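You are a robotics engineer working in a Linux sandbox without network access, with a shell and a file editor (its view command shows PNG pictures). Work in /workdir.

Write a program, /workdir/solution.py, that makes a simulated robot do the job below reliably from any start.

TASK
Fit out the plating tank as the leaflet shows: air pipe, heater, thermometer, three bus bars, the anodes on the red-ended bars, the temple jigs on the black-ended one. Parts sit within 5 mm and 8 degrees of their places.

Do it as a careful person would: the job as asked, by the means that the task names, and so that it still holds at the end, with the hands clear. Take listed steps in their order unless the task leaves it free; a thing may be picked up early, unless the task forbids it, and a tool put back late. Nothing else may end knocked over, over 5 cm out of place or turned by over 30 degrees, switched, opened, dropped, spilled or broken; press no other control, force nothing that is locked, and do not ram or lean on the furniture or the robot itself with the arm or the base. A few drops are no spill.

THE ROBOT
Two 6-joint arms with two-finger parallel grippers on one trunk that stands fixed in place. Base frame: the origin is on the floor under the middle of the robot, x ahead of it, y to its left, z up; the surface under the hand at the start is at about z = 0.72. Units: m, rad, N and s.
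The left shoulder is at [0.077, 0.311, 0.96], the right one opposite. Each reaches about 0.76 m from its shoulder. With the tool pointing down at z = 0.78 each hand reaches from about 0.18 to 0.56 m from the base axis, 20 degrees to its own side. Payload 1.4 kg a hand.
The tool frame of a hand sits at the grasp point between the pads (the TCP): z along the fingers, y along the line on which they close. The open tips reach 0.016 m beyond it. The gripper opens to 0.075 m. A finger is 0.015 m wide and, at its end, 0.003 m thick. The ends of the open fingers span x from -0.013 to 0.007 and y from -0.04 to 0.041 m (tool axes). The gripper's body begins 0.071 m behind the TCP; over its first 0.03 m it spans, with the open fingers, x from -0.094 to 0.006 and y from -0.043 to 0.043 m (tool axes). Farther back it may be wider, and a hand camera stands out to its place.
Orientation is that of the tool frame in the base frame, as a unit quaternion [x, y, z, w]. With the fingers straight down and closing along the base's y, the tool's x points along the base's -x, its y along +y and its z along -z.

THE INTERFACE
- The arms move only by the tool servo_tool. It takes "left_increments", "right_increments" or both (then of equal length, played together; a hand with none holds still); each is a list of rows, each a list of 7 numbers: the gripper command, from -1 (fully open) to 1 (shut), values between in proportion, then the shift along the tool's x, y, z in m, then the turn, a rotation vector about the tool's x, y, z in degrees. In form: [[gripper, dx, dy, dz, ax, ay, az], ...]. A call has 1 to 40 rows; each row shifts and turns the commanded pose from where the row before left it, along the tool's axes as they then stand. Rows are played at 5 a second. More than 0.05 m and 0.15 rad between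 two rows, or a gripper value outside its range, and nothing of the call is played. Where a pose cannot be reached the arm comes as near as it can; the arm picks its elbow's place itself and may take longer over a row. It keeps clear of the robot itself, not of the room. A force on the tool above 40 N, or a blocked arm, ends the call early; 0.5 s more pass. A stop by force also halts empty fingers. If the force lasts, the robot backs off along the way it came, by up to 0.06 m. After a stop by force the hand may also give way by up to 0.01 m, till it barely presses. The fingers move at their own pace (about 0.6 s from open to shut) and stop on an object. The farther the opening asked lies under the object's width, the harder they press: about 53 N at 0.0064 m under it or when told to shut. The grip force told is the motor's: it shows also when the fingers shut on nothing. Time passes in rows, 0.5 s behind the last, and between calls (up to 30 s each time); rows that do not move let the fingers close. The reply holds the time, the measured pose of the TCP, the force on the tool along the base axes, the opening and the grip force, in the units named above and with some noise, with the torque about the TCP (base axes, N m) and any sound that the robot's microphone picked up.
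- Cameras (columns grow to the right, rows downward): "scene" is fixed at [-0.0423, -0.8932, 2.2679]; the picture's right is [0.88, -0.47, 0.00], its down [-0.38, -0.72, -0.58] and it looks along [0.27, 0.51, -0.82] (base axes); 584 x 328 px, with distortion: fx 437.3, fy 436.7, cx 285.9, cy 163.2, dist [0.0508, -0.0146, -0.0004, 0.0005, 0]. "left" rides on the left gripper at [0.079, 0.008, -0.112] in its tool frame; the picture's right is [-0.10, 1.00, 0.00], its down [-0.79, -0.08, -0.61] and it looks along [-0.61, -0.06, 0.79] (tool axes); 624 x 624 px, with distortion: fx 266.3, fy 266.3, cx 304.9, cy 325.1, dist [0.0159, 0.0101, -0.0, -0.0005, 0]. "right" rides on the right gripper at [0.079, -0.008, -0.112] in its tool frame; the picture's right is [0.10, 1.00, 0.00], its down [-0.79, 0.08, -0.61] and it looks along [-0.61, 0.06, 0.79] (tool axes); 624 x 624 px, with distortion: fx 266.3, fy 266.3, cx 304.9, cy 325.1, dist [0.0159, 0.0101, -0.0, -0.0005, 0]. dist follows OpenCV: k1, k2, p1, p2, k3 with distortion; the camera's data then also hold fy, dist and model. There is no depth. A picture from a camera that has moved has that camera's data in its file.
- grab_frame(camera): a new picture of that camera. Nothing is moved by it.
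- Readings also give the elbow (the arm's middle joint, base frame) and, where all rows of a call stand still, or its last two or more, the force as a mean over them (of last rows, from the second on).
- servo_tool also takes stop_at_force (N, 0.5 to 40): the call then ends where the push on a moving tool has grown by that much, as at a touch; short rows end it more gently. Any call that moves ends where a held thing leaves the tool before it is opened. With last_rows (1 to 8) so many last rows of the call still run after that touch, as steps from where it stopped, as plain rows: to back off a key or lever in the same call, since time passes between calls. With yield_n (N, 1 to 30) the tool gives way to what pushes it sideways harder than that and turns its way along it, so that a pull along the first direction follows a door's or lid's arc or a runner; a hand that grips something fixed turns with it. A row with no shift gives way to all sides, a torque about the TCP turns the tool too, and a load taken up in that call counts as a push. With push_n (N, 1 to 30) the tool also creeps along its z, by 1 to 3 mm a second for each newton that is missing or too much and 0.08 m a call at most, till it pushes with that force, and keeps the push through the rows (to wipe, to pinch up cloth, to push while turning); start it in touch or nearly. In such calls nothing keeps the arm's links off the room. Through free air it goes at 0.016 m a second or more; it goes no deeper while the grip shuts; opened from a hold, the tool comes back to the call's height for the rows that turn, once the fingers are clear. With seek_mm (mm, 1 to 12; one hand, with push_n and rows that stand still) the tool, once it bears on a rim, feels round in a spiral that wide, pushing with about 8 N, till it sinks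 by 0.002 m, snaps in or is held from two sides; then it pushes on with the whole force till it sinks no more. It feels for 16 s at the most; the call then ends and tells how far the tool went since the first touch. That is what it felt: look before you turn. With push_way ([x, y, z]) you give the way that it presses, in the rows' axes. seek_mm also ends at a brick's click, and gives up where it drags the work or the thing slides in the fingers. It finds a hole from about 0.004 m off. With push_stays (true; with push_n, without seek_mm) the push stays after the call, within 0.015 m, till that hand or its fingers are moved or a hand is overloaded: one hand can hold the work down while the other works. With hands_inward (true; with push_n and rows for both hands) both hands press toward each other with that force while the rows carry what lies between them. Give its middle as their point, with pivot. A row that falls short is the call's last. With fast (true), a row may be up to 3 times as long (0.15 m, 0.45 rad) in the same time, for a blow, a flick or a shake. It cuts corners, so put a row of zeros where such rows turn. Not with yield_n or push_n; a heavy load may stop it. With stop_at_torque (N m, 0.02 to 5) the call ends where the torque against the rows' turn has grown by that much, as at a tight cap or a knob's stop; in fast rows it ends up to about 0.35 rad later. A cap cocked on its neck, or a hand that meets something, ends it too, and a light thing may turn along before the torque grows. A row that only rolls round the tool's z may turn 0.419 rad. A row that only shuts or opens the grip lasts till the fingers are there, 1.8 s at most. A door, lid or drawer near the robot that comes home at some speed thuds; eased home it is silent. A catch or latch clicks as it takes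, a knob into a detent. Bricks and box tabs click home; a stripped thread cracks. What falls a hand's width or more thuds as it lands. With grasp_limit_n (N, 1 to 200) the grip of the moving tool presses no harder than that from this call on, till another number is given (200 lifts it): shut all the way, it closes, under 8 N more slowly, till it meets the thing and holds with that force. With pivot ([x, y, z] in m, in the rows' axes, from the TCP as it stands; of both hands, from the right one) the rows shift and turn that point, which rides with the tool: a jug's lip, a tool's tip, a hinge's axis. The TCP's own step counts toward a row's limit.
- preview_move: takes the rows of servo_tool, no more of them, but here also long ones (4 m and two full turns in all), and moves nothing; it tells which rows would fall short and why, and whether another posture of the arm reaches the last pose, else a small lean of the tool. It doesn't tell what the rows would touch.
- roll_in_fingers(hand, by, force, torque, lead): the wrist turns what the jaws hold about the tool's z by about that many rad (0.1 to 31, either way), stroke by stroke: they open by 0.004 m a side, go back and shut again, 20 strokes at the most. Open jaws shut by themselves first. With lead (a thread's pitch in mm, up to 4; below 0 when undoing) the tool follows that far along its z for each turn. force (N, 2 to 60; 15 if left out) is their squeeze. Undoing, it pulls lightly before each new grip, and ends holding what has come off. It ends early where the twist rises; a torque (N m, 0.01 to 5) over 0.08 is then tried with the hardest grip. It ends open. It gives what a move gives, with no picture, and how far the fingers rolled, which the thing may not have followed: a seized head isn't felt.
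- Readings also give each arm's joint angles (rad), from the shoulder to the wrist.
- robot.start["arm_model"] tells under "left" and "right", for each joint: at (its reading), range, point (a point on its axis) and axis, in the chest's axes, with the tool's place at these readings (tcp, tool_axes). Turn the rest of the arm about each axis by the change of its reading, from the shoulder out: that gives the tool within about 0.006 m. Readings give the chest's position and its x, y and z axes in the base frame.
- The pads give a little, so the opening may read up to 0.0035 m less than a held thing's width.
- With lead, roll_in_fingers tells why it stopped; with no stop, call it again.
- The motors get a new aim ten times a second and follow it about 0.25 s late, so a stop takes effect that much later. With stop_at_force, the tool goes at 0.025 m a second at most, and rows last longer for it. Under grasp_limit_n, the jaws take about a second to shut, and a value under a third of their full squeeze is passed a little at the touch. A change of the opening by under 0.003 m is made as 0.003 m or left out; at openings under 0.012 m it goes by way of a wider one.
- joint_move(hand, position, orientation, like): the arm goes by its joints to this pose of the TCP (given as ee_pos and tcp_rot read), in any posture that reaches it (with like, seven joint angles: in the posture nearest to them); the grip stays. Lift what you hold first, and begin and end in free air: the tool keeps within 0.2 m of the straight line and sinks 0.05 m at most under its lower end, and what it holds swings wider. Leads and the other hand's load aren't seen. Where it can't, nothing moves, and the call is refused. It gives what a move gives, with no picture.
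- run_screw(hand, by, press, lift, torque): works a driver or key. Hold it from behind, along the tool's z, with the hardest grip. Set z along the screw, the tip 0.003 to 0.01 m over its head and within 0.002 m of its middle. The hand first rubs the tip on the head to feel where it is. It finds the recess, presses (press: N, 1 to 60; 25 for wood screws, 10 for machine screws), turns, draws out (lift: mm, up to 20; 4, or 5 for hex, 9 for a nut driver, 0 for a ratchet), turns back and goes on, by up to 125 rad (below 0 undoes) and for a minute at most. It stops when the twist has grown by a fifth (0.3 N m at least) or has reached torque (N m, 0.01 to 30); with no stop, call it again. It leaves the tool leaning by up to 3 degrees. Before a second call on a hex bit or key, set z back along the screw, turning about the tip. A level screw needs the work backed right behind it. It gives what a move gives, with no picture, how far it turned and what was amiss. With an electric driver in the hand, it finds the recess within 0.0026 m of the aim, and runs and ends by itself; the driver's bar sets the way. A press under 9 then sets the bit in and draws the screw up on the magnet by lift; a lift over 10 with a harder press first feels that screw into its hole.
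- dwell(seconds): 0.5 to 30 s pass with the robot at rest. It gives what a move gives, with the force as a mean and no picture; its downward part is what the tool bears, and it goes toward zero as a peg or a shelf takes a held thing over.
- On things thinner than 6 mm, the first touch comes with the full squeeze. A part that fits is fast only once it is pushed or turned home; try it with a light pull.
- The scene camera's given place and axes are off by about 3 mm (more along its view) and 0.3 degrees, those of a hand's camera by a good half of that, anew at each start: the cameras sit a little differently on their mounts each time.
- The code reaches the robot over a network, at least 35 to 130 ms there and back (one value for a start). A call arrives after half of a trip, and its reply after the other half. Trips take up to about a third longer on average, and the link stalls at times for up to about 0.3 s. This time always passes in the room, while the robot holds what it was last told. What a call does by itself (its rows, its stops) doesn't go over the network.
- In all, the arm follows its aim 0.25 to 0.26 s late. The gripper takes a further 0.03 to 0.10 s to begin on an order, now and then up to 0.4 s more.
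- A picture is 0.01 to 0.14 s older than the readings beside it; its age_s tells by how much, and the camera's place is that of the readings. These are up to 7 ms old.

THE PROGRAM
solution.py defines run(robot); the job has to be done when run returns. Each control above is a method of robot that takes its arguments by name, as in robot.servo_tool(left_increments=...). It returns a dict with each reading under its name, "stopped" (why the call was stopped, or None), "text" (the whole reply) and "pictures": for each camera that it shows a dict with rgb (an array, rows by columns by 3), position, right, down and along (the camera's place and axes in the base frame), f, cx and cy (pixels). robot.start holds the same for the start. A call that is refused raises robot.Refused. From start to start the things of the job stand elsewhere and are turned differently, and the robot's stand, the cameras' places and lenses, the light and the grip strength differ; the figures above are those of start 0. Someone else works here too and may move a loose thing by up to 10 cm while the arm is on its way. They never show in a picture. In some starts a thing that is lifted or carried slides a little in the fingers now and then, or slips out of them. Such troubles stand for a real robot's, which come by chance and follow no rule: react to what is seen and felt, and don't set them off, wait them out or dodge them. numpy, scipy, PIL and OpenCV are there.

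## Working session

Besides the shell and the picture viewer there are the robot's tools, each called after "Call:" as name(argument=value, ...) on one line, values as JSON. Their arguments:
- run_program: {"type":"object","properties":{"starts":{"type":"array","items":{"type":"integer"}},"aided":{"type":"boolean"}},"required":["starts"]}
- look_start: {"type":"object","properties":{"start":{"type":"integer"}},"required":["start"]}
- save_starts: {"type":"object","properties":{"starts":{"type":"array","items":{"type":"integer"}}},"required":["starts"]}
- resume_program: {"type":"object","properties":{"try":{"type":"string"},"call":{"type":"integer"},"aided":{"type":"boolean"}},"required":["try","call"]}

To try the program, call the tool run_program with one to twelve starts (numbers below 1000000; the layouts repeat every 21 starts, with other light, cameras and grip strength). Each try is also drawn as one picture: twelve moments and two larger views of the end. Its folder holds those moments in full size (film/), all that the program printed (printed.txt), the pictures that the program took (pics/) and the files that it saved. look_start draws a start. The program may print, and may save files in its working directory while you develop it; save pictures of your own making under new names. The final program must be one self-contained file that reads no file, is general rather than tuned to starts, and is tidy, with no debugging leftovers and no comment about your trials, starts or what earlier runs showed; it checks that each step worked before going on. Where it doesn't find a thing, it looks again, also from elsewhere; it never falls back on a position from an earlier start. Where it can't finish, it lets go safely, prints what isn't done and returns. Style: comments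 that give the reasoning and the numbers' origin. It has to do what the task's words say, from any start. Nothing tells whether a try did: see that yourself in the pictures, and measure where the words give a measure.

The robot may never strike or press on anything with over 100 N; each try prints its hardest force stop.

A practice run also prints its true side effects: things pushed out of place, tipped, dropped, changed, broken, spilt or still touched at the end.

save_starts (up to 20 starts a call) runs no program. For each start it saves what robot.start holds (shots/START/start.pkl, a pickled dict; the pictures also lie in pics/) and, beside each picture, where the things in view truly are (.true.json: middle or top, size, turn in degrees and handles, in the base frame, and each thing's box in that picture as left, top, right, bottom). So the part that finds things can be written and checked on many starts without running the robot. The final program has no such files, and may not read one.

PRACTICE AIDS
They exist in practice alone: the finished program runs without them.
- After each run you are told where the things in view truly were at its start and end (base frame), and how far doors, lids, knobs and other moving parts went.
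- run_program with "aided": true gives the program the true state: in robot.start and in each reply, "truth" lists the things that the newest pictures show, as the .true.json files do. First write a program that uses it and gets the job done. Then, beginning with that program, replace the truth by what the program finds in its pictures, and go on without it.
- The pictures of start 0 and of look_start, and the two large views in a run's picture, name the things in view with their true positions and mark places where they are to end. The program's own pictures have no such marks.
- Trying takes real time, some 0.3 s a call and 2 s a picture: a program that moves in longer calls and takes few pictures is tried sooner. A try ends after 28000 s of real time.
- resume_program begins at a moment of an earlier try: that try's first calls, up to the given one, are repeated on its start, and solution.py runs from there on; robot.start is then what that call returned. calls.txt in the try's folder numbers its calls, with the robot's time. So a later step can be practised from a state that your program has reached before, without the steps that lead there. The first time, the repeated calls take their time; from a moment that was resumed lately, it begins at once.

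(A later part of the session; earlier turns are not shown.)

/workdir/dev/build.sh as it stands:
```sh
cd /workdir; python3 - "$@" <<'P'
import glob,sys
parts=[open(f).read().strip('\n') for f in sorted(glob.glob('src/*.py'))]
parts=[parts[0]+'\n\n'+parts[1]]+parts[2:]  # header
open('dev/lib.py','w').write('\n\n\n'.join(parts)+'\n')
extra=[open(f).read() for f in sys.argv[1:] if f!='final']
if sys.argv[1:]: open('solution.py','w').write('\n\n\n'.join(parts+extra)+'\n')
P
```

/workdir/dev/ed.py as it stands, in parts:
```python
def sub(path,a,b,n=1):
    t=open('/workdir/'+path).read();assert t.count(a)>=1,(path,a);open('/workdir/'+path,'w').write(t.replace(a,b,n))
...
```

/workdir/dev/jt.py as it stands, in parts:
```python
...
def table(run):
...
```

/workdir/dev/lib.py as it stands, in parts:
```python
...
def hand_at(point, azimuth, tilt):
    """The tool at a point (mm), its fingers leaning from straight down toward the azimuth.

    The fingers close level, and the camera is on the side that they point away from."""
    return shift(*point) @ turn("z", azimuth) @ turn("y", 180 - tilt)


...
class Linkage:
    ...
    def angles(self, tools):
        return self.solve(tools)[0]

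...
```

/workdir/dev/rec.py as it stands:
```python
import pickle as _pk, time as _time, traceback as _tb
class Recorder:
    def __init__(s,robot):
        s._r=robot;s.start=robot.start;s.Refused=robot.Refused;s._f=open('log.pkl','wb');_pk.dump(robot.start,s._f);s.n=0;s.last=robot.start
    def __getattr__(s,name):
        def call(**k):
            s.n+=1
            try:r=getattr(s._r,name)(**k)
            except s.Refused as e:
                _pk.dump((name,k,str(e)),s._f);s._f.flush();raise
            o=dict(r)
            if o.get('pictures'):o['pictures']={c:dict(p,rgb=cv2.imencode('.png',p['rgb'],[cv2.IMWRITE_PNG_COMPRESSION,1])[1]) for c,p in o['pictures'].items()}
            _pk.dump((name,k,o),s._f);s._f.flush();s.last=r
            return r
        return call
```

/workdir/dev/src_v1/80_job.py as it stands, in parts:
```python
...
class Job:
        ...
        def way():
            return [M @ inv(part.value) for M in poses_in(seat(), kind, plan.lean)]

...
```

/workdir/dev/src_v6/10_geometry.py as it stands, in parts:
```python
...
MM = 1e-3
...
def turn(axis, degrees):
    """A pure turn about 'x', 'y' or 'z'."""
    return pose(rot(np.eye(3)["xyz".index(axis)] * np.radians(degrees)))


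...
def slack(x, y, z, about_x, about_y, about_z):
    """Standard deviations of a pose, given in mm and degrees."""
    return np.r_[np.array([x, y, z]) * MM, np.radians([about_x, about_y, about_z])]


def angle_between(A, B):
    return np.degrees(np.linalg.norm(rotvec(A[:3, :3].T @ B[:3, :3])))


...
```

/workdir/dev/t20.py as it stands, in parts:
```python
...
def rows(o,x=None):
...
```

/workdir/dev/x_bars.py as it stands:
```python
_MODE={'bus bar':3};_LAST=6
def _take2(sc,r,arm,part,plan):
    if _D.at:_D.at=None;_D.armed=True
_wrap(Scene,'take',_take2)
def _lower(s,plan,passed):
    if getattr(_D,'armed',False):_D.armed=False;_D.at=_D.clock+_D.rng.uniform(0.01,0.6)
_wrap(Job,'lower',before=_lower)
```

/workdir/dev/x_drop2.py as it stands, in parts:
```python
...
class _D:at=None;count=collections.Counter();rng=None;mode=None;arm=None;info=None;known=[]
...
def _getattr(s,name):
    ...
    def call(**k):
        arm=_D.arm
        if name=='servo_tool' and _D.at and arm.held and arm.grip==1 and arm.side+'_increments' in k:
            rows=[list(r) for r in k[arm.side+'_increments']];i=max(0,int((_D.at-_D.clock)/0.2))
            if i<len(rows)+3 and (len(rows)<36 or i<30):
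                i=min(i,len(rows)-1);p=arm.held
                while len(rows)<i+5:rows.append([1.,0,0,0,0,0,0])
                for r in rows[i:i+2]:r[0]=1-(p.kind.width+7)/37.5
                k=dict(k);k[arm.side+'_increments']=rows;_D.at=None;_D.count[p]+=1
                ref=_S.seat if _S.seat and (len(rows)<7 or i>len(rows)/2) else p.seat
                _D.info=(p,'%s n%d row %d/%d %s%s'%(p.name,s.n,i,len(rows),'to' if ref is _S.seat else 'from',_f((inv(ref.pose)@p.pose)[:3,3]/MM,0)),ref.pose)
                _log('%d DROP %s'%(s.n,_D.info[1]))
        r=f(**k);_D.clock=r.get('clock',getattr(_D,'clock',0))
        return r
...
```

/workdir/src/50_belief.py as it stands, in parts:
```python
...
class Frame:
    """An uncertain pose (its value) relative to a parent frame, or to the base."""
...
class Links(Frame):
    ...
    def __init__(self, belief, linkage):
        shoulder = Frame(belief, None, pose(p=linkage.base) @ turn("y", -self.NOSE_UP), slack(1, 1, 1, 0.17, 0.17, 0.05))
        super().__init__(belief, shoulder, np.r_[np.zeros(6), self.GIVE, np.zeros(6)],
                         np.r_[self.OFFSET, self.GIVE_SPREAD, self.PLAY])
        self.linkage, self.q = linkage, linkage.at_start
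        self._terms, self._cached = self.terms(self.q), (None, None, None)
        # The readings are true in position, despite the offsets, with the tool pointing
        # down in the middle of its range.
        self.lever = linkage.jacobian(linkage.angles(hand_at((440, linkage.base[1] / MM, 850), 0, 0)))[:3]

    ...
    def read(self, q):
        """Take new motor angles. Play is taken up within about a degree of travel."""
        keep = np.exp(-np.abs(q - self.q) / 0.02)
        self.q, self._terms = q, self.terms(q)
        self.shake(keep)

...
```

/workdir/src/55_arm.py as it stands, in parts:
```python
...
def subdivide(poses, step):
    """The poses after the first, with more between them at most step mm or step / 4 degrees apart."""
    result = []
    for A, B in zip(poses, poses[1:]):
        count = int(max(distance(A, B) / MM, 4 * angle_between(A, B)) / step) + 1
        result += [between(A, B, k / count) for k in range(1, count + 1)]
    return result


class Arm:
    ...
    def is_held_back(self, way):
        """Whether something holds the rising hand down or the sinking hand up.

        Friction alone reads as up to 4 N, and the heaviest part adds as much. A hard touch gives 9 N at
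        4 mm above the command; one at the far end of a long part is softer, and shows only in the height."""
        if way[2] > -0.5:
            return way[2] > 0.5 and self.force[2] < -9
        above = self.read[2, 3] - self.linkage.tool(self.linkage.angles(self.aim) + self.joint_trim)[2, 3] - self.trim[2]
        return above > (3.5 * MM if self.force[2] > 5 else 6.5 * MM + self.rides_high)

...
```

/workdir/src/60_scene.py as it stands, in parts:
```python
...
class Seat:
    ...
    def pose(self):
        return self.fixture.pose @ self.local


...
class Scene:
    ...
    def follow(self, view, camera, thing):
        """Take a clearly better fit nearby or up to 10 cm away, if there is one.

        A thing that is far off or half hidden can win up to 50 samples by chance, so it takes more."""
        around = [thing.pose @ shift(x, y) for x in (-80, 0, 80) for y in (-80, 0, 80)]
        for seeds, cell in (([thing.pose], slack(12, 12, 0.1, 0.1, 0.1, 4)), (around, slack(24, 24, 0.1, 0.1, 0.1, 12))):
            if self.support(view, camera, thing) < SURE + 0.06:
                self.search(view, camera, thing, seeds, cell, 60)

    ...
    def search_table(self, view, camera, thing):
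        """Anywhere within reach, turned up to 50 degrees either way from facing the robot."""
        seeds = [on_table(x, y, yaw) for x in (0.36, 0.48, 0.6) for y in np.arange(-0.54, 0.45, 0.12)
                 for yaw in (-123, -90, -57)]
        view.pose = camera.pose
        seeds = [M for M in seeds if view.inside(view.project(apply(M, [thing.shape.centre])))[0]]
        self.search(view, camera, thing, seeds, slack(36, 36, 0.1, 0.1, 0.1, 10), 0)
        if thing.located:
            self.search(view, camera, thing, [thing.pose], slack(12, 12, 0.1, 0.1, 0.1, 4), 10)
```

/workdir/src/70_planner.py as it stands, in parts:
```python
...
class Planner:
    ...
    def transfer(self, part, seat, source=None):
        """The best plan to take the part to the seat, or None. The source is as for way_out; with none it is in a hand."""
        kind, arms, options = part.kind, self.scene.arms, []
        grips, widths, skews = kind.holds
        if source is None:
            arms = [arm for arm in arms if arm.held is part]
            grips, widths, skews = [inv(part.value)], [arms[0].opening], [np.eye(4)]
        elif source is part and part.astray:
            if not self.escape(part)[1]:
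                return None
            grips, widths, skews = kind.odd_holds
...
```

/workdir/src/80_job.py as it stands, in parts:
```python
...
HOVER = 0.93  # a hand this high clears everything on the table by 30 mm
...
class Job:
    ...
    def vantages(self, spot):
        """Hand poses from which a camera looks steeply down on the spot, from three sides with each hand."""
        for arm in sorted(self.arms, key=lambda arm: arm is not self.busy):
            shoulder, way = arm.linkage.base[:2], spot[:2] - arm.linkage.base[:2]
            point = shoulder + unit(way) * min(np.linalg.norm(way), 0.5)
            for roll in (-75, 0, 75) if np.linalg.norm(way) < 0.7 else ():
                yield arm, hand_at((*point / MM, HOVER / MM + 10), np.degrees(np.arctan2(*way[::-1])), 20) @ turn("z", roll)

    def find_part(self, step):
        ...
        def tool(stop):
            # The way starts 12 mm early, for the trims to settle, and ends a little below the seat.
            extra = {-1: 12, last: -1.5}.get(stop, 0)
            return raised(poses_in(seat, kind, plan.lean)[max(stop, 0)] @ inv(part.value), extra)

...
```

```bash
cd /workdir; python3 - <<'E'
import sys;sys.path.insert(0,'dev')
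from ed import *
sub('src/50_belief.py','''        shoulder = Frame(belief, None, pose(p=linkage.base) @ turn("y", -self.NOSE_UP), slack(1, 1, 1, 0.17, 0.17, 0.05))
''','''        shoulder = Frame(belief, None, pose(p=linkage.base) @ turn("y", -self.NOSE_UP),
                         slack(1, 1, 1, 0.17, 0.17, 0.05))
''')
sub('src/55_arm.py','''        above = self.read[2, 3] - self.linkage.tool(self.linkage.angles(self.aim) + self.joint_trim)[2, 3] - self.trim[2]
''','''        trimmed = self.linkage.tool(self.linkage.angles(self.aim) + self.joint_trim)
        above = self.read[2, 3] - trimmed[2, 3] - self.trim[2]
''')
sub('src/60_scene.py','''        for seeds, cell in (([thing.pose], slack(12, 12, 0.1, 0.1, 0.1, 4)), (around, slack(24, 24, 0.1, 0.1, 0.1, 12))):
''','''        for seeds, cell in (([thing.pose], table_slack(12, 4)), (around, table_slack(24, 12))):
''')
sub('src/60_scene.py',"slack(36, 36, 0.1, 0.1, 0.1, 10)","table_slack(36, 10)")
sub('src/60_scene.py',"slack(12, 12, 0.1, 0.1, 0.1, 4)","table_slack(12, 4)")
sub('src/10_geometry.py','''def angle_between''','''def table_slack(place, yaw):
    """The same, for a thing that stands flat on the table."""
    return slack(place, place, 0.1, 0.1, 0.1, yaw)


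def angle_between''')
sub('src/70_planner.py','''        """The best plan to take the part to the seat, or None. The source is as for way_out; with none it is in a hand."""
''','''        """The best plan to take the part to the seat, or None. The source is as for way_out; none means a hand."""
''')
sub('src/80_job.py','''            for roll in (-75, 0, 75) if np.linalg.norm(way) < 0.7 else ():
                yield arm, hand_at((*point / MM, HOVER / MM + 10), np.degrees(np.arctan2(*way[::-1])), 20) @ turn("z", roll)
''','''            tool = hand_at((*point / MM, HOVER / MM + 10), np.degrees(np.arctan2(*way[::-1])), 20)
            for roll in (-75, 0, 75) if np.linalg.norm(way) < 0.7 else ():
                yield arm, tool @ turn("z", roll)
''')
# harness: the call ends at the drop, as it does when a thing really slips out
sub('dev/x_drop2.py',"""                while len(rows)<i+5:rows.append([1.,0,0,0,0,0,0])
""","""                cutoff=i<len(rows)-1;n0=len(rows);rows=rows[:i+1]+[[1.,0,0,0,0,0,0] for _ in range(4)]
""")
sub('dev/x_drop2.py',"(len(rows)<7 or i>len(rows)/2)","(n0<7 or i>n0/2)")
sub('dev/x_drop2.py',"s.n,i,len(rows),","s.n,i,n0,")
sub('dev/x_drop2.py',"        arm=_D.arm\n","        arm=_D.arm;cutoff=False\n")
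sub('dev/x_drop2.py',"        return r\n    return call","        if cutoff:r['stopped']='the held thing left the tool'\n        return r\n    return call")
E
grep -rhoE "^ *[0-9]+ [lr] play.* w [0-9.]+ .+" runs/02[3-9]*/trace.txt | sed -E 's/.* w [0-9.]+ //' | sed -E 's/[0-9.]+/N/g' | sort | uniq -c | sort -rn | head -12
bash dev/build.sh dev/rec.py dev/x_trace.py dev/x_run.py; awk 'length>120{print FILENAME":"FNR": "length}' src/*.py; cat dev/x_run.py; df -h /workdir | tail -1; du -sh runs
```

```text
  55025  
      3 stopped in row N (right hand): the held thing left the tool; the commanded pose is now the measured one 
      3 stopped in row N (left hand): the held thing left the tool; the commanded pose is now the measured one 
_run=run
def _score(robot):
    T=robot.grab_frame(camera='scene').get('truth')
    if not T:return
    j=_S.job;tank=[t for t in T if t['name']=='plating tank'][0]
    M=on_table(*tank['centre'][:2],yaw_of(j.scene.tank.pose));out=[];worst=0
    for st in j.steps():
        p=st.part;L=st.seat.local
        if isinstance(st.seat,BarSeat):L=shift(st.seat.u,round(L[1,3]/.048)*48,125.7)
        c=apply(L@turn('x',p.kind.hang),p.shape.centre-[0,0,.003*(p.name in('heater','thermometer'))])
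        C=[t for t in T if p.name in t['name'] and 'holder' not in t['name'] and 'stand' not in t['name']]
        if not C:out.append(st.name+' ?');continue
        t=min(C,key=lambda t:np.linalg.norm(apply(inv(M),t['centre'])-c));e=(apply(inv(M),t['centre'])-c)/MM
        dy=(t['yaw']-tank['yaw']+90)%180-90;worst=max(worst,np.linalg.norm(e))
        out.append('%s%s y%d t%d'%(st.name,_f(e),dy,t['tilt']))
    _log('SCORE',' | '.join(out))
    S0={t['name']:t for t in robot.start.get('truth',[])}
    mv=['%s %.0f/%d'%(t['name'][:5],1e3*np.linalg.norm(np.subtract(t['centre'],S0[t['name']]['centre'])),t['yaw']-S0[t['name']]['yaw']) for t in T if t['name'] in S0 and t['name'] in('plating tank','anode stand','jig stand','heater holder','bar rest')]
    print('worst %.1f mm; moved '%worst+', '.join(mv)+'; calls %d'%_n())
def run(robot):
    try:
        R=Recorder(robot);_run(R);_log('END');_score(R)
    except (Exception,SystemExit):print('CRASH '+_tb.format_exc()[-500:])
/dev/vda        252G   20G   63G  24% /
18G	runs
```

Call:
run_program(starts=[100,101,102,103,104,105,106,107,108,109,110,111], aided=true)

```text
start 100: the program ran to its end; ended at 1528 s after 1332 calls; force stops 0; side effects: none; picture: runs/031_start100/film.png
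truly, at the start (base frame, m): plating tank middle [0.541, -0.099, 0.779], turned -88.0 degrees; air pipe middle [0.354, -0.392, 0.797], turned -86.0 degrees; rod heater middle [0.373, 0.219, 0.799], turned -68.0 degrees; stem thermometer middle [0.391, 0.172, 0.795], turned -68.0 degrees; red-ended bus bar middle [0.362, -0.09, 0.74], turned -88.0 degrees; black-ended bus bar middle [0.332, -0.091, 0.74], turned -88.0 degrees; red-ended bus bar middle [0.392, -0.089, 0.74], turned -88.0 degrees; nickel anode middle [0.496, 0.24, 0.805], turned -98.0 degrees; nickel anode middle [0.486, 0.167, 0.805], turned -98.0 degrees; nickel anode middle [0.566, 0.231, 0.805], turned -98.0 degrees; nickel anode middle [0.555, 0.157, 0.805], turned -98.0 degrees; temple jig middle [0.473, -0.376, 0.805], turned -92.0 degrees; temple jig middle [0.543, -0.378, 0.805], turned -92.0 degrees; bar rest middle [0.362, -0.09, 0.729], turned -88.0 degrees; heater holder middle [0.382, 0.196, 0.772], turned -68.0 degrees; jig stand middle [0.508, -0.377, 0.78], turned -92.0 degrees
truly, at the end (base frame, m): plating tank middle [0.541, -0.1, 0.779], turned -88.0 degrees; air pipe middle [0.54, -0.083, 0.805], turned -87.0 degrees; rod heater middle [0.563, 0.012, 0.813], turned -87.0 degrees; stem thermometer middle [0.573, -0.21, 0.809], turned -87.0 degrees; red-ended bus bar middle [0.493, -0.101, 0.838], turned -88.0 degrees; black-ended bus bar middle [0.541, -0.098, 0.838], turned -88.0 degrees; red-ended bus bar middle [0.589, -0.095, 0.838], turned -88.0 degrees; nickel anode middle [0.587, -0.045, 0.813], turned -88.0 degrees; nickel anode middle [0.591, -0.146, 0.813], turned -88.0 degrees; nickel anode middle [0.491, -0.053, 0.813], turned -88.0 degrees; nickel anode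 middle [0.495, -0.151, 0.813], turned -88.0 degrees; temple jig middle [0.543, -0.159, 0.813], turned -88.0 degrees; temple jig middle [0.538, -0.038, 0.813], turned -88.0 degrees; jig stand middle [0.508, -0.377, 0.78], turned -92.0 degrees; heater holder middle [0.382, 0.195, 0.772], turned -69.0 degrees; anode stand middle [0.525, 0.199, 0.78], turned -98.0 degrees
The tank is fitted out.
worst 3.0 mm; moved plati 1/0, jig s 0/0, heate 1/-1; calls 1332

start 101: the program ran to its end; ended at 1562 s after 1329 calls; force stops 0; side effects: none; picture: runs/031_start101/film.png
truly, at the start (base frame, m): plating tank middle [0.559, -0.074, 0.779], turned -88.0 degrees; air pipe middle [0.405, -0.389, 0.797], turned -81.0 degrees; rod heater middle [0.383, 0.244, 0.799], turned -83.0 degrees; stem thermometer middle [0.389, 0.194, 0.795], turned -83.0 degrees; red-ended bus bar middle [0.38, -0.09, 0.74], turned -84.0 degrees; black-ended bus bar middle [0.35, -0.093, 0.74], turned -84.0 degrees; red-ended bus bar middle [0.41, -0.087, 0.74], turned -84.0 degrees; nickel anode middle [0.52, 0.232, 0.805], turned -104.0 degrees; nickel anode middle [0.502, 0.161, 0.805], turned -104.0 degrees; nickel anode middle [0.588, 0.216, 0.805], turned -104.0 degrees; nickel anode middle [0.57, 0.144, 0.805], turned -104.0 degrees; temple jig middle [0.514, -0.365, 0.805], turned -73.0 degrees; temple jig middle [0.581, -0.344, 0.805], turned -73.0 degrees; bar rest middle [0.38, -0.09, 0.729], turned -84.0 degrees; heater holder middle [0.386, 0.219, 0.772], turned -83.0 degrees; anode stand middle [0.545, 0.188, 0.78], turned -104.0 degrees
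truly, at the end (base frame, m): plating tank middle [0.56, -0.074, 0.779], turned -88.0 degrees; air pipe middle [0.558, -0.06, 0.805], turned -88.0 degrees; rod heater middle [0.582, 0.037, 0.813], turned -87.0 degrees; stem thermometer middle [0.589, -0.184, 0.809], turned -89.0 degrees; red-ended bus bar middle [0.512, -0.076, 0.838], turned -88.0 degrees; black-ended bus bar middle [0.56, -0.074, 0.838], turned -88.0 degrees; red-ended bus bar middle [0.608, -0.072, 0.838], turned -88.0 degrees; nickel anode middle [0.605, -0.022, 0.813], turned -88.0 degrees; nickel anode middle [0.61, -0.124, 0.813], turned -88.0 degrees; nickel anode middle [0.51, -0.026, 0.813], turned -88.0 degrees; nickel anode middle [0.514, -0.125, 0.813], turned -88.0 degrees; temple jig middle [0.562, -0.134, 0.813], turned -88.0 degrees; temple jig middle [0.557, -0.014, 0.813], turned -88.0 degrees; heater holder middle [0.386, 0.219, 0.772], turned -83.0 degrees; jig stand middle [0.548, -0.354, 0.78], turned -73.0 degrees; anode stand middle [0.545, 0.188, 0.78], turned -104.0 degrees
The tank is fitted out.
worst 2.1 mm; moved plati 1/0, heate 0/0, anode 0/0; calls 1329

start 102: the program ran to its end; ended at 1515 s after 1332 calls; force stops 0; side effects: none; picture: runs/031_start102/film.png
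truly, at the start (base frame, m): plating tank middle [0.572, -0.093, 0.779], turned -88.0 degrees; air pipe middle [0.397, -0.337, 0.797], turned -82.0 degrees; rod heater middle [0.37, 0.254, 0.799], turned -59.0 degrees; stem thermometer middle [0.395, 0.211, 0.795], turned -59.0 degrees; red-ended bus bar middle [0.4, -0.044, 0.74], turned -94.0 degrees; black-ended bus bar middle [0.37, -0.042, 0.74], turned -94.0 degrees; red-ended bus bar middle [0.43, -0.046, 0.74], turned -94.0 degrees; nickel anode middle [0.553, 0.274, 0.805], turned -115.0 degrees; nickel anode middle [0.521, 0.207, 0.805], turned -115.0 degrees; nickel anode middle [0.616, 0.245, 0.805], turned -115.0 degrees; nickel anode middle [0.585, 0.178, 0.805], turned -115.0 degrees; temple jig middle [0.498, -0.366, 0.805], turned -101.0 degrees; temple jig middle [0.566, -0.379, 0.805], turned -101.0 degrees; heater holder middle [0.383, 0.233, 0.772], turned -59.0 degrees; jig stand middle [0.532, -0.373, 0.78], turned -101.0 degrees; anode stand middle [0.569, 0.226, 0.78], turned -115.0 degrees
truly, at the end (base frame, m): plating tank middle [0.572, -0.093, 0.779], turned -88.0 degrees; air pipe middle [0.571, -0.078, 0.805], turned -88.0 degrees; rod heater middle [0.594, 0.019, 0.813], turned -89.0 degrees; stem thermometer middle [0.601, -0.203, 0.809], turned -88.0 degrees; red-ended bus bar middle [0.525, -0.095, 0.838], turned -88.0 degrees; black-ended bus bar middle [0.572, -0.092, 0.838], turned -88.0 degrees; red-ended bus bar middle [0.621, -0.09, 0.838], turned -88.0 degrees; nickel anode middle [0.619, -0.041, 0.813], turned -88.0 degrees; nickel anode middle [0.622, -0.14, 0.813], turned -88.0 degrees; nickel anode middle [0.523, -0.045, 0.813], turned -88.0 degrees; nickel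 anode middle [0.526, -0.145, 0.813], turned -88.0 degrees; temple jig middle [0.573, -0.153, 0.813], turned -88.0 degrees; temple jig middle [0.57, -0.032, 0.813], turned -88.0 degrees; heater holder middle [0.382, 0.233, 0.772], turned -59.0 degrees; jig stand middle [0.532, -0.373, 0.78], turned -101.0 degrees; anode stand middle [0.569, 0.226, 0.78], turned -115.0 degrees
The tank is fitted out.
worst 1.9 mm; moved plati 0/0, heate 1/0, jig s 0/0, anode 0/0; calls 1332

start 103: the program ran to its end; ended at 1556 s after 1340 calls; force stops 0; side effects: none; picture: runs/031_start103/film.png
truly, at the start (base frame, m): plating tank middle [0.59, -0.093, 0.779], turned -92.0 degrees; air pipe middle [0.396, -0.305, 0.797], turned -93.0 degrees; rod heater middle [0.377, 0.252, 0.799], turned -109.0 degrees; stem thermometer middle [0.361, 0.205, 0.795], turned -109.0 degrees; red-ended bus bar middle [0.364, -0.027, 0.74], turned -91.0 degrees; black-ended bus bar middle [0.334, -0.026, 0.74], turned -91.0 degrees; red-ended bus bar middle [0.394, -0.027, 0.74], turned -91.0 degrees; nickel anode middle [0.502, 0.211, 0.805], turned -83.0 degrees; nickel anode middle [0.511, 0.138, 0.805], turned -83.0 degrees; nickel anode middle [0.572, 0.22, 0.805], turned -83.0 degrees; nickel anode middle [0.581, 0.147, 0.805], turned -83.0 degrees; temple jig middle [0.53, -0.359, 0.805], turned -66.0 degrees; temple jig middle [0.594, -0.33, 0.805], turned -66.0 degrees; bar rest middle [0.364, -0.027, 0.729], turned -91.0 degrees; heater holder middle [0.369, 0.229, 0.772], turned -109.0 degrees; jig stand middle [0.563, -0.344, 0.78], turned -66.0 degrees
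truly, at the end (base frame, m): plating tank middle [0.59, -0.093, 0.779], turned -92.0 degrees; air pipe middle [0.59, -0.077, 0.805], turned -92.0 degrees; rod heater middle [0.621, 0.017, 0.813], turned -92.0 degrees; stem thermometer middle [0.611, -0.204, 0.809], turned -92.0 degrees; red-ended bus bar middle [0.541, -0.09, 0.838], turned -92.0 degrees; black-ended bus bar middle [0.59, -0.093, 0.838], turned -92.0 degrees; red-ended bus bar middle [0.638, -0.094, 0.838], turned -92.0 degrees; nickel anode middle [0.64, -0.044, 0.813], turned -92.0 degrees; nickel anode middle [0.636, -0.144, 0.813], turned -92.0 degrees; nickel anode middle [0.543, -0.041, 0.813], turned -92.0 degrees; nickel anode middle [0.539, -0.14, 0.813], turned -92.0 degrees; temple jig middle [0.587, -0.152, 0.813], turned -92.0 degrees; temple jig middle [0.593, -0.032, 0.813], turned -92.0 degrees; jig stand middle [0.563, -0.344, 0.78], turned -66.0 degrees; anode stand middle [0.541, 0.179, 0.78], turned -83.0 degrees
The tank is fitted out.
worst 2.1 mm; moved plati 0/0, heate 0/0, jig s 0/0; calls 1340

start 104: the program ran to its end; ended at 1619 s after 1335 calls; force stops 0; side effects: none; picture: runs/031_start104/film.png
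truly, at the start (base frame, m): plating tank middle [0.58, -0.07, 0.779], turned -83.0 degrees; air pipe middle [0.386, -0.354, 0.797], turned -86.0 degrees; rod heater middle [0.364, 0.23, 0.799], turned -81.0 degrees; stem thermometer middle [0.372, 0.181, 0.795], turned -81.0 degrees; red-ended bus bar middle [0.398, -0.048, 0.74], turned -95.0 degrees; black-ended bus bar middle [0.369, -0.045, 0.74], turned -95.0 degrees; red-ended bus bar middle [0.428, -0.05, 0.74], turned -95.0 degrees; nickel anode middle [0.522, 0.216, 0.805], turned -74.0 degrees; nickel anode middle [0.543, 0.145, 0.805], turned -74.0 degrees; nickel anode middle [0.589, 0.236, 0.805], turned -74.0 degrees; nickel anode middle [0.61, 0.165, 0.805], turned -74.0 degrees; temple jig middle [0.501, -0.362, 0.805], turned -83.0 degrees; temple jig middle [0.57, -0.353, 0.805], turned -83.0 degrees; bar rest middle [0.398, -0.048, 0.729], turned -95.0 degrees; jig stand middle [0.536, -0.358, 0.78], turned -83.0 degrees; heater holder middle [0.368, 0.205, 0.772], turned -81.0 degrees
truly, at the end (base frame, m): plating tank middle [0.58, -0.07, 0.779], turned -83.0 degrees; air pipe middle [0.577, -0.053, 0.805], turned -83.0 degrees; rod heater middle [0.591, 0.043, 0.813], turned -84.0 degrees; stem thermometer middle [0.618, -0.176, 0.809], turned -84.0 degrees; red-ended bus bar middle [0.532, -0.075, 0.838], turned -83.0 degrees; black-ended bus bar middle [0.579, -0.068, 0.838], turned -83.0 degrees; red-ended bus bar middle [0.627, -0.064, 0.838], turned -83.0 degrees; nickel anode middle [0.62, -0.014, 0.813], turned -83.0 degrees; nickel anode middle [0.633, -0.113, 0.813], turned -83.0 degrees; nickel anode middle [0.525, -0.026, 0.813], turned -83.0 degrees; nickel anode middle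 [0.538, -0.125, 0.813], turned -83.0 degrees; temple jig middle [0.586, -0.128, 0.813], turned -83.0 degrees; temple jig middle [0.572, -0.009, 0.813], turned -83.0 degrees; heater holder middle [0.368, 0.205, 0.772], turned -81.0 degrees; jig stand middle [0.536, -0.358, 0.78], turned -83.0 degrees; anode stand middle [0.565, 0.191, 0.78], turned -74.0 degrees
The tank is fitted out.
worst 2.7 mm; moved plati 0/0, heate 0/0, jig s 0/0; calls 1335

start 105: the program ran to its end; ended at 1439 s after 1246 calls; force stops 0; side effects: none; picture: runs/031_start105/film.png
truly, at the start (base frame, m): plating tank middle [0.54, -0.045, 0.779], turned -92.0 degrees; air pipe middle [0.418, -0.337, 0.797], turned -85.0 degrees; rod heater middle [0.391, 0.276, 0.799], turned -73.0 degrees; stem thermometer middle [0.406, 0.228, 0.795], turned -73.0 degrees; red-ended bus bar middle [0.362, -0.046, 0.74], turned -88.0 degrees; black-ended bus bar middle [0.332, -0.047, 0.74], turned -88.0 degrees; red-ended bus bar middle [0.392, -0.045, 0.74], turned -88.0 degrees; nickel anode middle [0.501, 0.244, 0.805], turned -89.0 degrees; nickel anode middle [0.502, 0.17, 0.805], turned -89.0 degrees; nickel anode middle [0.571, 0.245, 0.805], turned -89.0 degrees; nickel anode middle [0.572, 0.171, 0.805], turned -89.0 degrees; temple jig middle [0.54, -0.376, 0.805], turned -62.0 degrees; temple jig middle [0.602, -0.343, 0.805], turned -62.0 degrees; bar rest middle [0.362, -0.046, 0.729], turned -88.0 degrees; heater holder middle [0.399, 0.252, 0.772], turned -73.0 degrees; jig stand middle [0.571, -0.359, 0.78], turned -62.0 degrees
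truly, at the end (base frame, m): plating tank middle [0.54, -0.045, 0.779], turned -92.0 degrees; air pipe middle [0.539, -0.029, 0.805], turned -93.0 degrees; rod heater middle [0.571, 0.065, 0.813], turned -91.0 degrees; stem thermometer middle [0.562, -0.158, 0.809], turned -93.0 degrees; red-ended bus bar middle [0.493, -0.043, 0.838], turned -92.0 degrees; black-ended bus bar middle [0.54, -0.045, 0.838], turned -92.0 degrees; red-ended bus bar middle [0.589, -0.047, 0.838], turned -92.0 degrees; nickel anode middle [0.591, 0.003, 0.813], turned -92.0 degrees; nickel anode middle [0.587, -0.097, 0.813], turned -92.0 degrees; nickel anode middle [0.494, 0.007, 0.813], turned -92.0 degrees; nickel anode middle [0.491, -0.093, 0.813], turned -92.0 degrees; temple jig middle [0.538, -0.105, 0.813], turned -92.0 degrees; temple jig middle [0.542, 0.016, 0.813], turned -92.0 degrees; jig stand middle [0.571, -0.359, 0.78], turned -62.0 degrees; anode stand middle [0.536, 0.208, 0.78], turned -89.0 degrees
The tank is fitted out.
worst 2.1 mm; moved plati 0/0, heate 0/0, jig s 0/0; calls 1246

start 106: the program ran to its end; ended at 1569 s after 1337 calls; force stops 0; side effects: none; picture: runs/031_start106/film.png
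truly, at the start (base frame, m): plating tank middle [0.555, -0.078, 0.779], turned -79.0 degrees; air pipe middle [0.423, -0.434, 0.797], turned -98.0 degrees; rod heater middle [0.373, 0.205, 0.799], turned -67.0 degrees; stem thermometer middle [0.392, 0.159, 0.795], turned -67.0 degrees; red-ended bus bar middle [0.372, -0.085, 0.74], turned -94.0 degrees; black-ended bus bar middle [0.342, -0.083, 0.74], turned -94.0 degrees; red-ended bus bar middle [0.402, -0.088, 0.74], turned -94.0 degrees; nickel anode middle [0.499, 0.218, 0.805], turned -98.0 degrees; nickel anode middle [0.489, 0.145, 0.805], turned -98.0 degrees; nickel anode middle [0.569, 0.209, 0.805], turned -98.0 degrees; nickel anode middle [0.559, 0.136, 0.805], turned -98.0 degrees; temple jig middle [0.547, -0.343, 0.805], turned -96.0 degrees; temple jig middle [0.617, -0.35, 0.805], turned -96.0 degrees; bar rest middle [0.372, -0.085, 0.729], turned -94.0 degrees; heater holder middle [0.383, 0.182, 0.772], turned -67.0 degrees; jig stand middle [0.582, -0.347, 0.78], turned -96.0 degrees
truly, at the end (base frame, m): plating tank middle [0.555, -0.078, 0.779], turned -79.0 degrees; air pipe middle [0.551, -0.062, 0.805], turned -79.0 degrees; rod heater middle [0.559, 0.036, 0.813], turned -78.0 degrees; stem thermometer middle [0.602, -0.181, 0.809], turned -79.0 degrees; red-ended bus bar middle [0.508, -0.087, 0.838], turned -78.0 degrees; black-ended bus bar middle [0.554, -0.076, 0.838], turned -79.0 degrees; red-ended bus bar middle [0.602, -0.067, 0.838], turned -79.0 degrees; nickel anode middle [0.592, -0.018, 0.813], turned -79.0 degrees; nickel anode middle [0.612, -0.117, 0.813], turned -79.0 degrees; nickel anode middle [0.498, -0.04, 0.813], turned -78.0 degrees; nickel anode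 middle [0.517, -0.136, 0.813], turned -78.0 degrees; temple jig middle [0.565, -0.135, 0.813], turned -78.0 degrees; temple jig middle [0.542, -0.018, 0.813], turned -79.0 degrees; heater holder middle [0.383, 0.182, 0.772], turned -67.0 degrees; jig stand middle [0.582, -0.347, 0.78], turned -96.0 degrees; anode stand middle [0.529, 0.177, 0.78], turned -98.0 degrees
The tank is fitted out.
worst 2.5 mm; moved plati 0/0, heate 0/0, jig s 0/0; calls 1337

start 107: the program ran to its end; ended at 1395 s after 1232 calls; force stops 0; side effects: none; picture: runs/031_start107/film.png
truly, at the start (base frame, m): plating tank middle [0.568, -0.096, 0.779], turned -85.0 degrees; air pipe middle [0.369, -0.376, 0.797], turned -85.0 degrees; rod heater middle [0.378, 0.228, 0.799], turned -61.0 degrees; stem thermometer middle [0.402, 0.184, 0.795], turned -61.0 degrees; red-ended bus bar middle [0.38, -0.095, 0.74], turned -95.0 degrees; black-ended bus bar middle [0.35, -0.092, 0.74], turned -95.0 degrees; red-ended bus bar middle [0.41, -0.098, 0.74], turned -95.0 degrees; nickel anode middle [0.494, 0.211, 0.805], turned -80.0 degrees; nickel anode middle [0.506, 0.138, 0.805], turned -80.0 degrees; nickel anode middle [0.563, 0.223, 0.805], turned -80.0 degrees; nickel anode middle [0.575, 0.15, 0.805], turned -80.0 degrees; temple jig middle [0.495, -0.331, 0.805], turned -99.0 degrees; temple jig middle [0.564, -0.342, 0.805], turned -99.0 degrees; bar rest middle [0.38, -0.095, 0.729], turned -95.0 degrees; heater holder middle [0.39, 0.206, 0.772], turned -61.0 degrees; jig stand middle [0.53, -0.337, 0.78], turned -99.0 degrees
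truly, at the end (base frame, m): plating tank middle [0.568, -0.096, 0.779], turned -85.0 degrees; air pipe middle [0.566, -0.08, 0.805], turned -85.0 degrees; rod heater middle [0.584, 0.017, 0.813], turned -85.0 degrees; stem thermometer middle [0.605, -0.205, 0.809], turned -86.0 degrees; red-ended bus bar middle [0.52, -0.099, 0.838], turned -85.0 degrees; black-ended bus bar middle [0.569, -0.095, 0.838], turned -85.0 degrees; red-ended bus bar middle [0.617, -0.091, 0.838], turned -85.0 degrees; nickel anode middle [0.611, -0.04, 0.813], turned -85.0 degrees; nickel anode middle [0.621, -0.141, 0.813], turned -85.0 degrees; nickel anode middle [0.515, -0.05, 0.813], turned -85.0 degrees; nickel anode middle [0.524, -0.149, 0.813], turned -85.0 degrees; temple jig middle [0.574, -0.155, 0.813], turned -84.0 degrees; temple jig middle [0.562, -0.035, 0.813], turned -85.0 degrees; heater holder middle [0.39, 0.206, 0.772], turned -61.0 degrees; jig stand middle [0.53, -0.337, 0.78], turned -99.0 degrees; anode stand middle [0.534, 0.181, 0.78], turned -80.0 degrees
The tank is fitted out.
worst 2.1 mm; moved plati 0/0, heate 0/0, jig s 0/0; calls 1232

start 108: the program ran to its end; ended at 1523 s after 1268 calls; force stops 0; side effects: none; picture: runs/031_start108/film.png
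truly, at the start (base frame, m): plating tank middle [0.543, -0.065, 0.779], turned -96.0 degrees; air pipe middle [0.363, -0.406, 0.797], turned -94.0 degrees; rod heater middle [0.397, 0.26, 0.799], turned -78.0 degrees; stem thermometer middle [0.408, 0.211, 0.795], turned -78.0 degrees; red-ended bus bar middle [0.383, -0.074, 0.74], turned -90.0 degrees; black-ended bus bar middle [0.353, -0.074, 0.74], turned -90.0 degrees; red-ended bus bar middle [0.413, -0.074, 0.74], turned -90.0 degrees; nickel anode middle [0.553, 0.256, 0.805], turned -126.0 degrees; nickel anode middle [0.509, 0.196, 0.805], turned -126.0 degrees; nickel anode middle [0.61, 0.215, 0.805], turned -126.0 degrees; nickel anode middle [0.566, 0.155, 0.805], turned -126.0 degrees; temple jig middle [0.485, -0.297, 0.805], turned -94.0 degrees; temple jig middle [0.555, -0.302, 0.805], turned -94.0 degrees; bar rest middle [0.383, -0.074, 0.729], turned -90.0 degrees; heater holder middle [0.402, 0.235, 0.772], turned -78.0 degrees; jig stand middle [0.521, -0.3, 0.78], turned -94.0 degrees
truly, at the end (base frame, m): plating tank middle [0.543, -0.065, 0.779], turned -96.0 degrees; air pipe middle [0.544, -0.048, 0.805], turned -96.0 degrees; rod heater middle [0.581, 0.042, 0.813], turned -96.0 degrees; stem thermometer middle [0.558, -0.178, 0.809], turned -94.0 degrees; red-ended bus bar middle [0.496, -0.059, 0.838], turned -96.0 degrees; black-ended bus bar middle [0.543, -0.064, 0.838], turned -96.0 degrees; red-ended bus bar middle [0.591, -0.068, 0.838], turned -96.0 degrees; nickel anode middle [0.596, -0.02, 0.813], turned -96.0 degrees; nickel anode middle [0.586, -0.119, 0.813], turned -96.0 degrees; nickel anode middle [0.501, -0.011, 0.813], turned -96.0 degrees; nickel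 anode middle [0.49, -0.108, 0.813], turned -96.0 degrees; temple jig middle [0.536, -0.124, 0.813], turned -96.0 degrees; temple jig middle [0.549, -0.002, 0.813], turned -96.0 degrees; heater holder middle [0.403, 0.235, 0.772], turned -79.0 degrees; jig stand middle [0.513, -0.316, 0.78], turned -95.0 degrees; anode stand middle [0.559, 0.206, 0.78], turned -126.0 degrees
The tank is fitted out.
worst 3.3 mm; moved plati 0/0, heate 1/-1, jig s 18/-1; calls 1268

start 109: the program ran to its end; ended at 1621 s after 1338 calls; force stops 0; side effects: none; picture: runs/031_start109/film.png
truly, at the start (base frame, m): plating tank middle [0.566, -0.066, 0.779], turned -97.0 degrees; air pipe middle [0.395, -0.367, 0.797], turned -91.0 degrees; rod heater middle [0.373, 0.26, 0.799], turned -75.0 degrees; stem thermometer middle [0.386, 0.211, 0.795], turned -75.0 degrees; red-ended bus bar middle [0.367, -0.078, 0.74], turned -94.0 degrees; black-ended bus bar middle [0.337, -0.075, 0.74], turned -94.0 degrees; red-ended bus bar middle [0.396, -0.08, 0.74], turned -94.0 degrees; nickel anode middle [0.528, 0.234, 0.805], turned -77.0 degrees; nickel anode middle [0.544, 0.162, 0.805], turned -77.0 degrees; nickel anode middle [0.596, 0.249, 0.805], turned -77.0 degrees; nickel anode middle [0.612, 0.177, 0.805], turned -77.0 degrees; temple jig middle [0.473, -0.366, 0.805], turned -94.0 degrees; temple jig middle [0.543, -0.371, 0.805], turned -94.0 degrees; bar rest middle [0.367, -0.078, 0.729], turned -94.0 degrees; heater holder middle [0.379, 0.235, 0.772], turned -75.0 degrees; jig stand middle [0.508, -0.369, 0.78], turned -94.0 degrees
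truly, at the end (base frame, m): plating tank middle [0.566, -0.066, 0.779], turned -97.0 degrees; air pipe middle [0.567, -0.051, 0.805], turned -97.0 degrees; rod heater middle [0.606, 0.04, 0.813], turned -96.0 degrees; stem thermometer middle [0.58, -0.18, 0.809], turned -97.0 degrees; red-ended bus bar middle [0.519, -0.059, 0.838], turned -96.0 degrees; black-ended bus bar middle [0.566, -0.064, 0.838], turned -97.0 degrees; red-ended bus bar middle [0.615, -0.071, 0.838], turned -97.0 degrees; nickel anode middle [0.62, -0.022, 0.813], turned -97.0 degrees; nickel anode middle [0.609, -0.121, 0.813], turned -97.0 degrees; nickel anode middle [0.524, -0.011, 0.813], turned -96.0 degrees; nickel anode middle [0.513, -0.108, 0.813], turned -96.0 degrees; temple jig middle [0.559, -0.124, 0.813], turned -96.0 degrees; temple jig middle [0.573, -0.004, 0.813], turned -97.0 degrees; heater holder middle [0.379, 0.235, 0.772], turned -75.0 degrees; jig stand middle [0.508, -0.369, 0.78], turned -94.0 degrees; anode stand middle [0.57, 0.205, 0.78], turned -77.0 degrees
The tank is fitted out.
worst 2.4 mm; moved plati 0/0, heate 0/0, jig s 0/0; calls 1338

start 110: the program ran to its end; ended at 1657 s after 1322 calls; force stops 0; side effects: none; picture: runs/031_start110/film.png
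truly, at the start (base frame, m): plating tank middle [0.551, -0.099, 0.779], turned -95.0 degrees; air pipe middle [0.375, -0.407, 0.797], turned -93.0 degrees; rod heater middle [0.406, 0.205, 0.799], turned -120.0 degrees; stem thermometer middle [0.381, 0.161, 0.795], turned -120.0 degrees; red-ended bus bar middle [0.36, -0.088, 0.74], turned -91.0 degrees; black-ended bus bar middle [0.33, -0.088, 0.74], turned -91.0 degrees; red-ended bus bar middle [0.39, -0.088, 0.74], turned -91.0 degrees; nickel anode middle [0.55, 0.236, 0.805], turned -118.0 degrees; nickel anode middle [0.516, 0.171, 0.805], turned -118.0 degrees; nickel anode middle [0.613, 0.204, 0.805], turned -118.0 degrees; nickel anode middle [0.578, 0.138, 0.805], turned -118.0 degrees; temple jig middle [0.504, -0.365, 0.805], turned -86.0 degrees; temple jig middle [0.574, -0.36, 0.805], turned -86.0 degrees; bar rest middle [0.36, -0.088, 0.729], turned -91.0 degrees; jig stand middle [0.539, -0.363, 0.78], turned -86.0 degrees; heater holder middle [0.393, 0.183, 0.772], turned -120.0 degrees
truly, at the end (base frame, m): plating tank middle [0.551, -0.099, 0.779], turned -95.0 degrees; air pipe middle [0.551, -0.082, 0.805], turned -95.0 degrees; rod heater middle [0.587, 0.009, 0.813], turned -95.0 degrees; stem thermometer middle [0.567, -0.211, 0.809], turned -95.0 degrees; red-ended bus bar middle [0.502, -0.095, 0.838], turned -95.0 degrees; black-ended bus bar middle [0.551, -0.097, 0.838], turned -95.0 degrees; red-ended bus bar middle [0.599, -0.101, 0.838], turned -95.0 degrees; nickel anode middle [0.604, -0.051, 0.813], turned -95.0 degrees; nickel anode middle [0.594, -0.151, 0.813], turned -95.0 degrees; nickel anode middle [0.507, -0.045, 0.813], turned -95.0 degrees; nickel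 anode middle [0.498, -0.144, 0.813], turned -95.0 degrees; temple jig middle [0.545, -0.158, 0.813], turned -95.0 degrees; temple jig middle [0.556, -0.038, 0.813], turned -95.0 degrees; heater holder middle [0.392, 0.184, 0.772], turned -118.0 degrees; jig stand middle [0.539, -0.363, 0.78], turned -86.0 degrees; anode stand middle [0.564, 0.187, 0.78], turned -118.0 degrees
The tank is fitted out.
worst 2.7 mm; moved plati 0/0, heate 1/2, jig s 0/0; calls 1322

start 111: the program ran to its end; ended at 1492 s after 1245 calls; force stops 0; side effects: none; picture: runs/031_start111/film.png
truly, at the start (base frame, m): plating tank middle [0.567, -0.068, 0.779], turned -89.0 degrees; air pipe middle [0.387, -0.36, 0.797], turned -81.0 degrees; rod heater middle [0.388, 0.242, 0.799], turned -95.0 degrees; stem thermometer middle [0.383, 0.192, 0.795], turned -95.0 degrees; red-ended bus bar middle [0.38, -0.081, 0.74], turned -90.0 degrees; black-ended bus bar middle [0.35, -0.081, 0.74], turned -90.0 degrees; red-ended bus bar middle [0.41, -0.081, 0.74], turned -90.0 degrees; nickel anode middle [0.494, 0.262, 0.805], turned -83.0 degrees; nickel anode middle [0.503, 0.189, 0.805], turned -83.0 degrees; nickel anode middle [0.564, 0.271, 0.805], turned -83.0 degrees; temple jig middle [0.546, -0.357, 0.805], turned -53.0 degrees; temple jig middle [0.602, -0.315, 0.805], turned -53.0 degrees; bar rest middle [0.38, -0.081, 0.729], turned -90.0 degrees; heater holder middle [0.386, 0.217, 0.772], turned -95.0 degrees; jig stand middle [0.574, -0.335, 0.78], turned -53.0 degrees; anode stand middle [0.533, 0.23, 0.78], turned -83.0 degrees
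truly, at the end (base frame, m): plating tank middle [0.568, -0.068, 0.779], turned -89.0 degrees; air pipe middle [0.566, -0.051, 0.805], turned -90.0 degrees; rod heater middle [0.592, 0.043, 0.813], turned -89.0 degrees; stem thermometer middle [0.595, -0.179, 0.809], turned -90.0 degrees; red-ended bus bar middle [0.52, -0.069, 0.838], turned -89.0 degrees; black-ended bus bar middle [0.568, -0.067, 0.838], turned -89.0 degrees; red-ended bus bar middle [0.616, -0.067, 0.838], turned -89.0 degrees; nickel anode middle [0.615, -0.018, 0.813], turned -89.0 degrees; nickel anode middle [0.617, -0.117, 0.813], turned -89.0 degrees; nickel anode middle [0.518, -0.019, 0.813], turned -89.0 degrees; nickel anode middle [0.52, -0.117, 0.813], turned -89.0 degrees; temple jig middle [0.569, -0.127, 0.813], turned -89.0 degrees; temple jig middle [0.567, -0.006, 0.813], turned -89.0 degrees; heater holder middle [0.387, 0.216, 0.772], turned -97.0 degrees; jig stand middle [0.574, -0.335, 0.78], turned -53.0 degrees; anode stand middle [0.533, 0.23, 0.78], turned -83.0 degrees
The tank is fitted out.
worst 2.1 mm; moved plati 1/0, heate 1/-2, jig s 0/0, anode 0/0; calls 1245
```

```bash
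cd /workdir; grep -E "SAY Try|FIND|FOUND" runs/031_*/trace.txt | sed 's/runs\/031_//; s/\/trace.txt//' | cut -c1-150; for d in runs/031_*; do grep SCORE $d/trace.txt | tr '|' '\n' | awk -v d=$d '{s=$0; match(s,/\[[^]]*\]/); split(substr(s,RSTART+1,RLENGTH-2),a," "); n=sqrt(a[1]^2+a[2]^2+a[3]^2); if(n>2.4)print d,s}'; done
```

```text
start108:307 FIND jig stand
start109:462 SAY Trying again: the bus bar has slid in the fingers.
runs/031_start100  far red bar[-2.9 0.2 0.3] y0 t0 
runs/031_start100  far left anode[-2.9 0.6 0.4] y0 t5 
runs/031_start104  thermometer[-1.0 -1.7 1.8] y-1 t0 
runs/031_start106  right jig[-2.1 -1.2 0.2] y1 t3 
runs/031_start108  left jig[-3.3 -0.5 0.2] y0 t3
runs/031_start109  near right anode[-2.4 0.2 0.4] y1 t5 
runs/031_start109  left jig[-2.4 0.3 0.2] y0 t2
runs/031_start110  far red bar[-2.4 -0.0 0.3] y0 t0 
runs/031_start110  far left anode[-2.6 0.6 0.4] y0 t5 
```

```bash
cd /workdir; sed -i "s/'bus bar':3/'bus bar':2/" dev/x_bars.py; bash dev/build.sh dev/rec.py dev/x_trace.py dev/x_drop2.py dev/x_bars.py dev/x_run.py; cp -r src dev/src_v7; ls runs | sed 's/_.*//' | sort | uniq -c; rm -rf runs/023_* runs/024_*
```

```text
      4 023
      4 024
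      4 025
     12 026
     12 027
     12 028
     12 029
      6 030
     12 031
```

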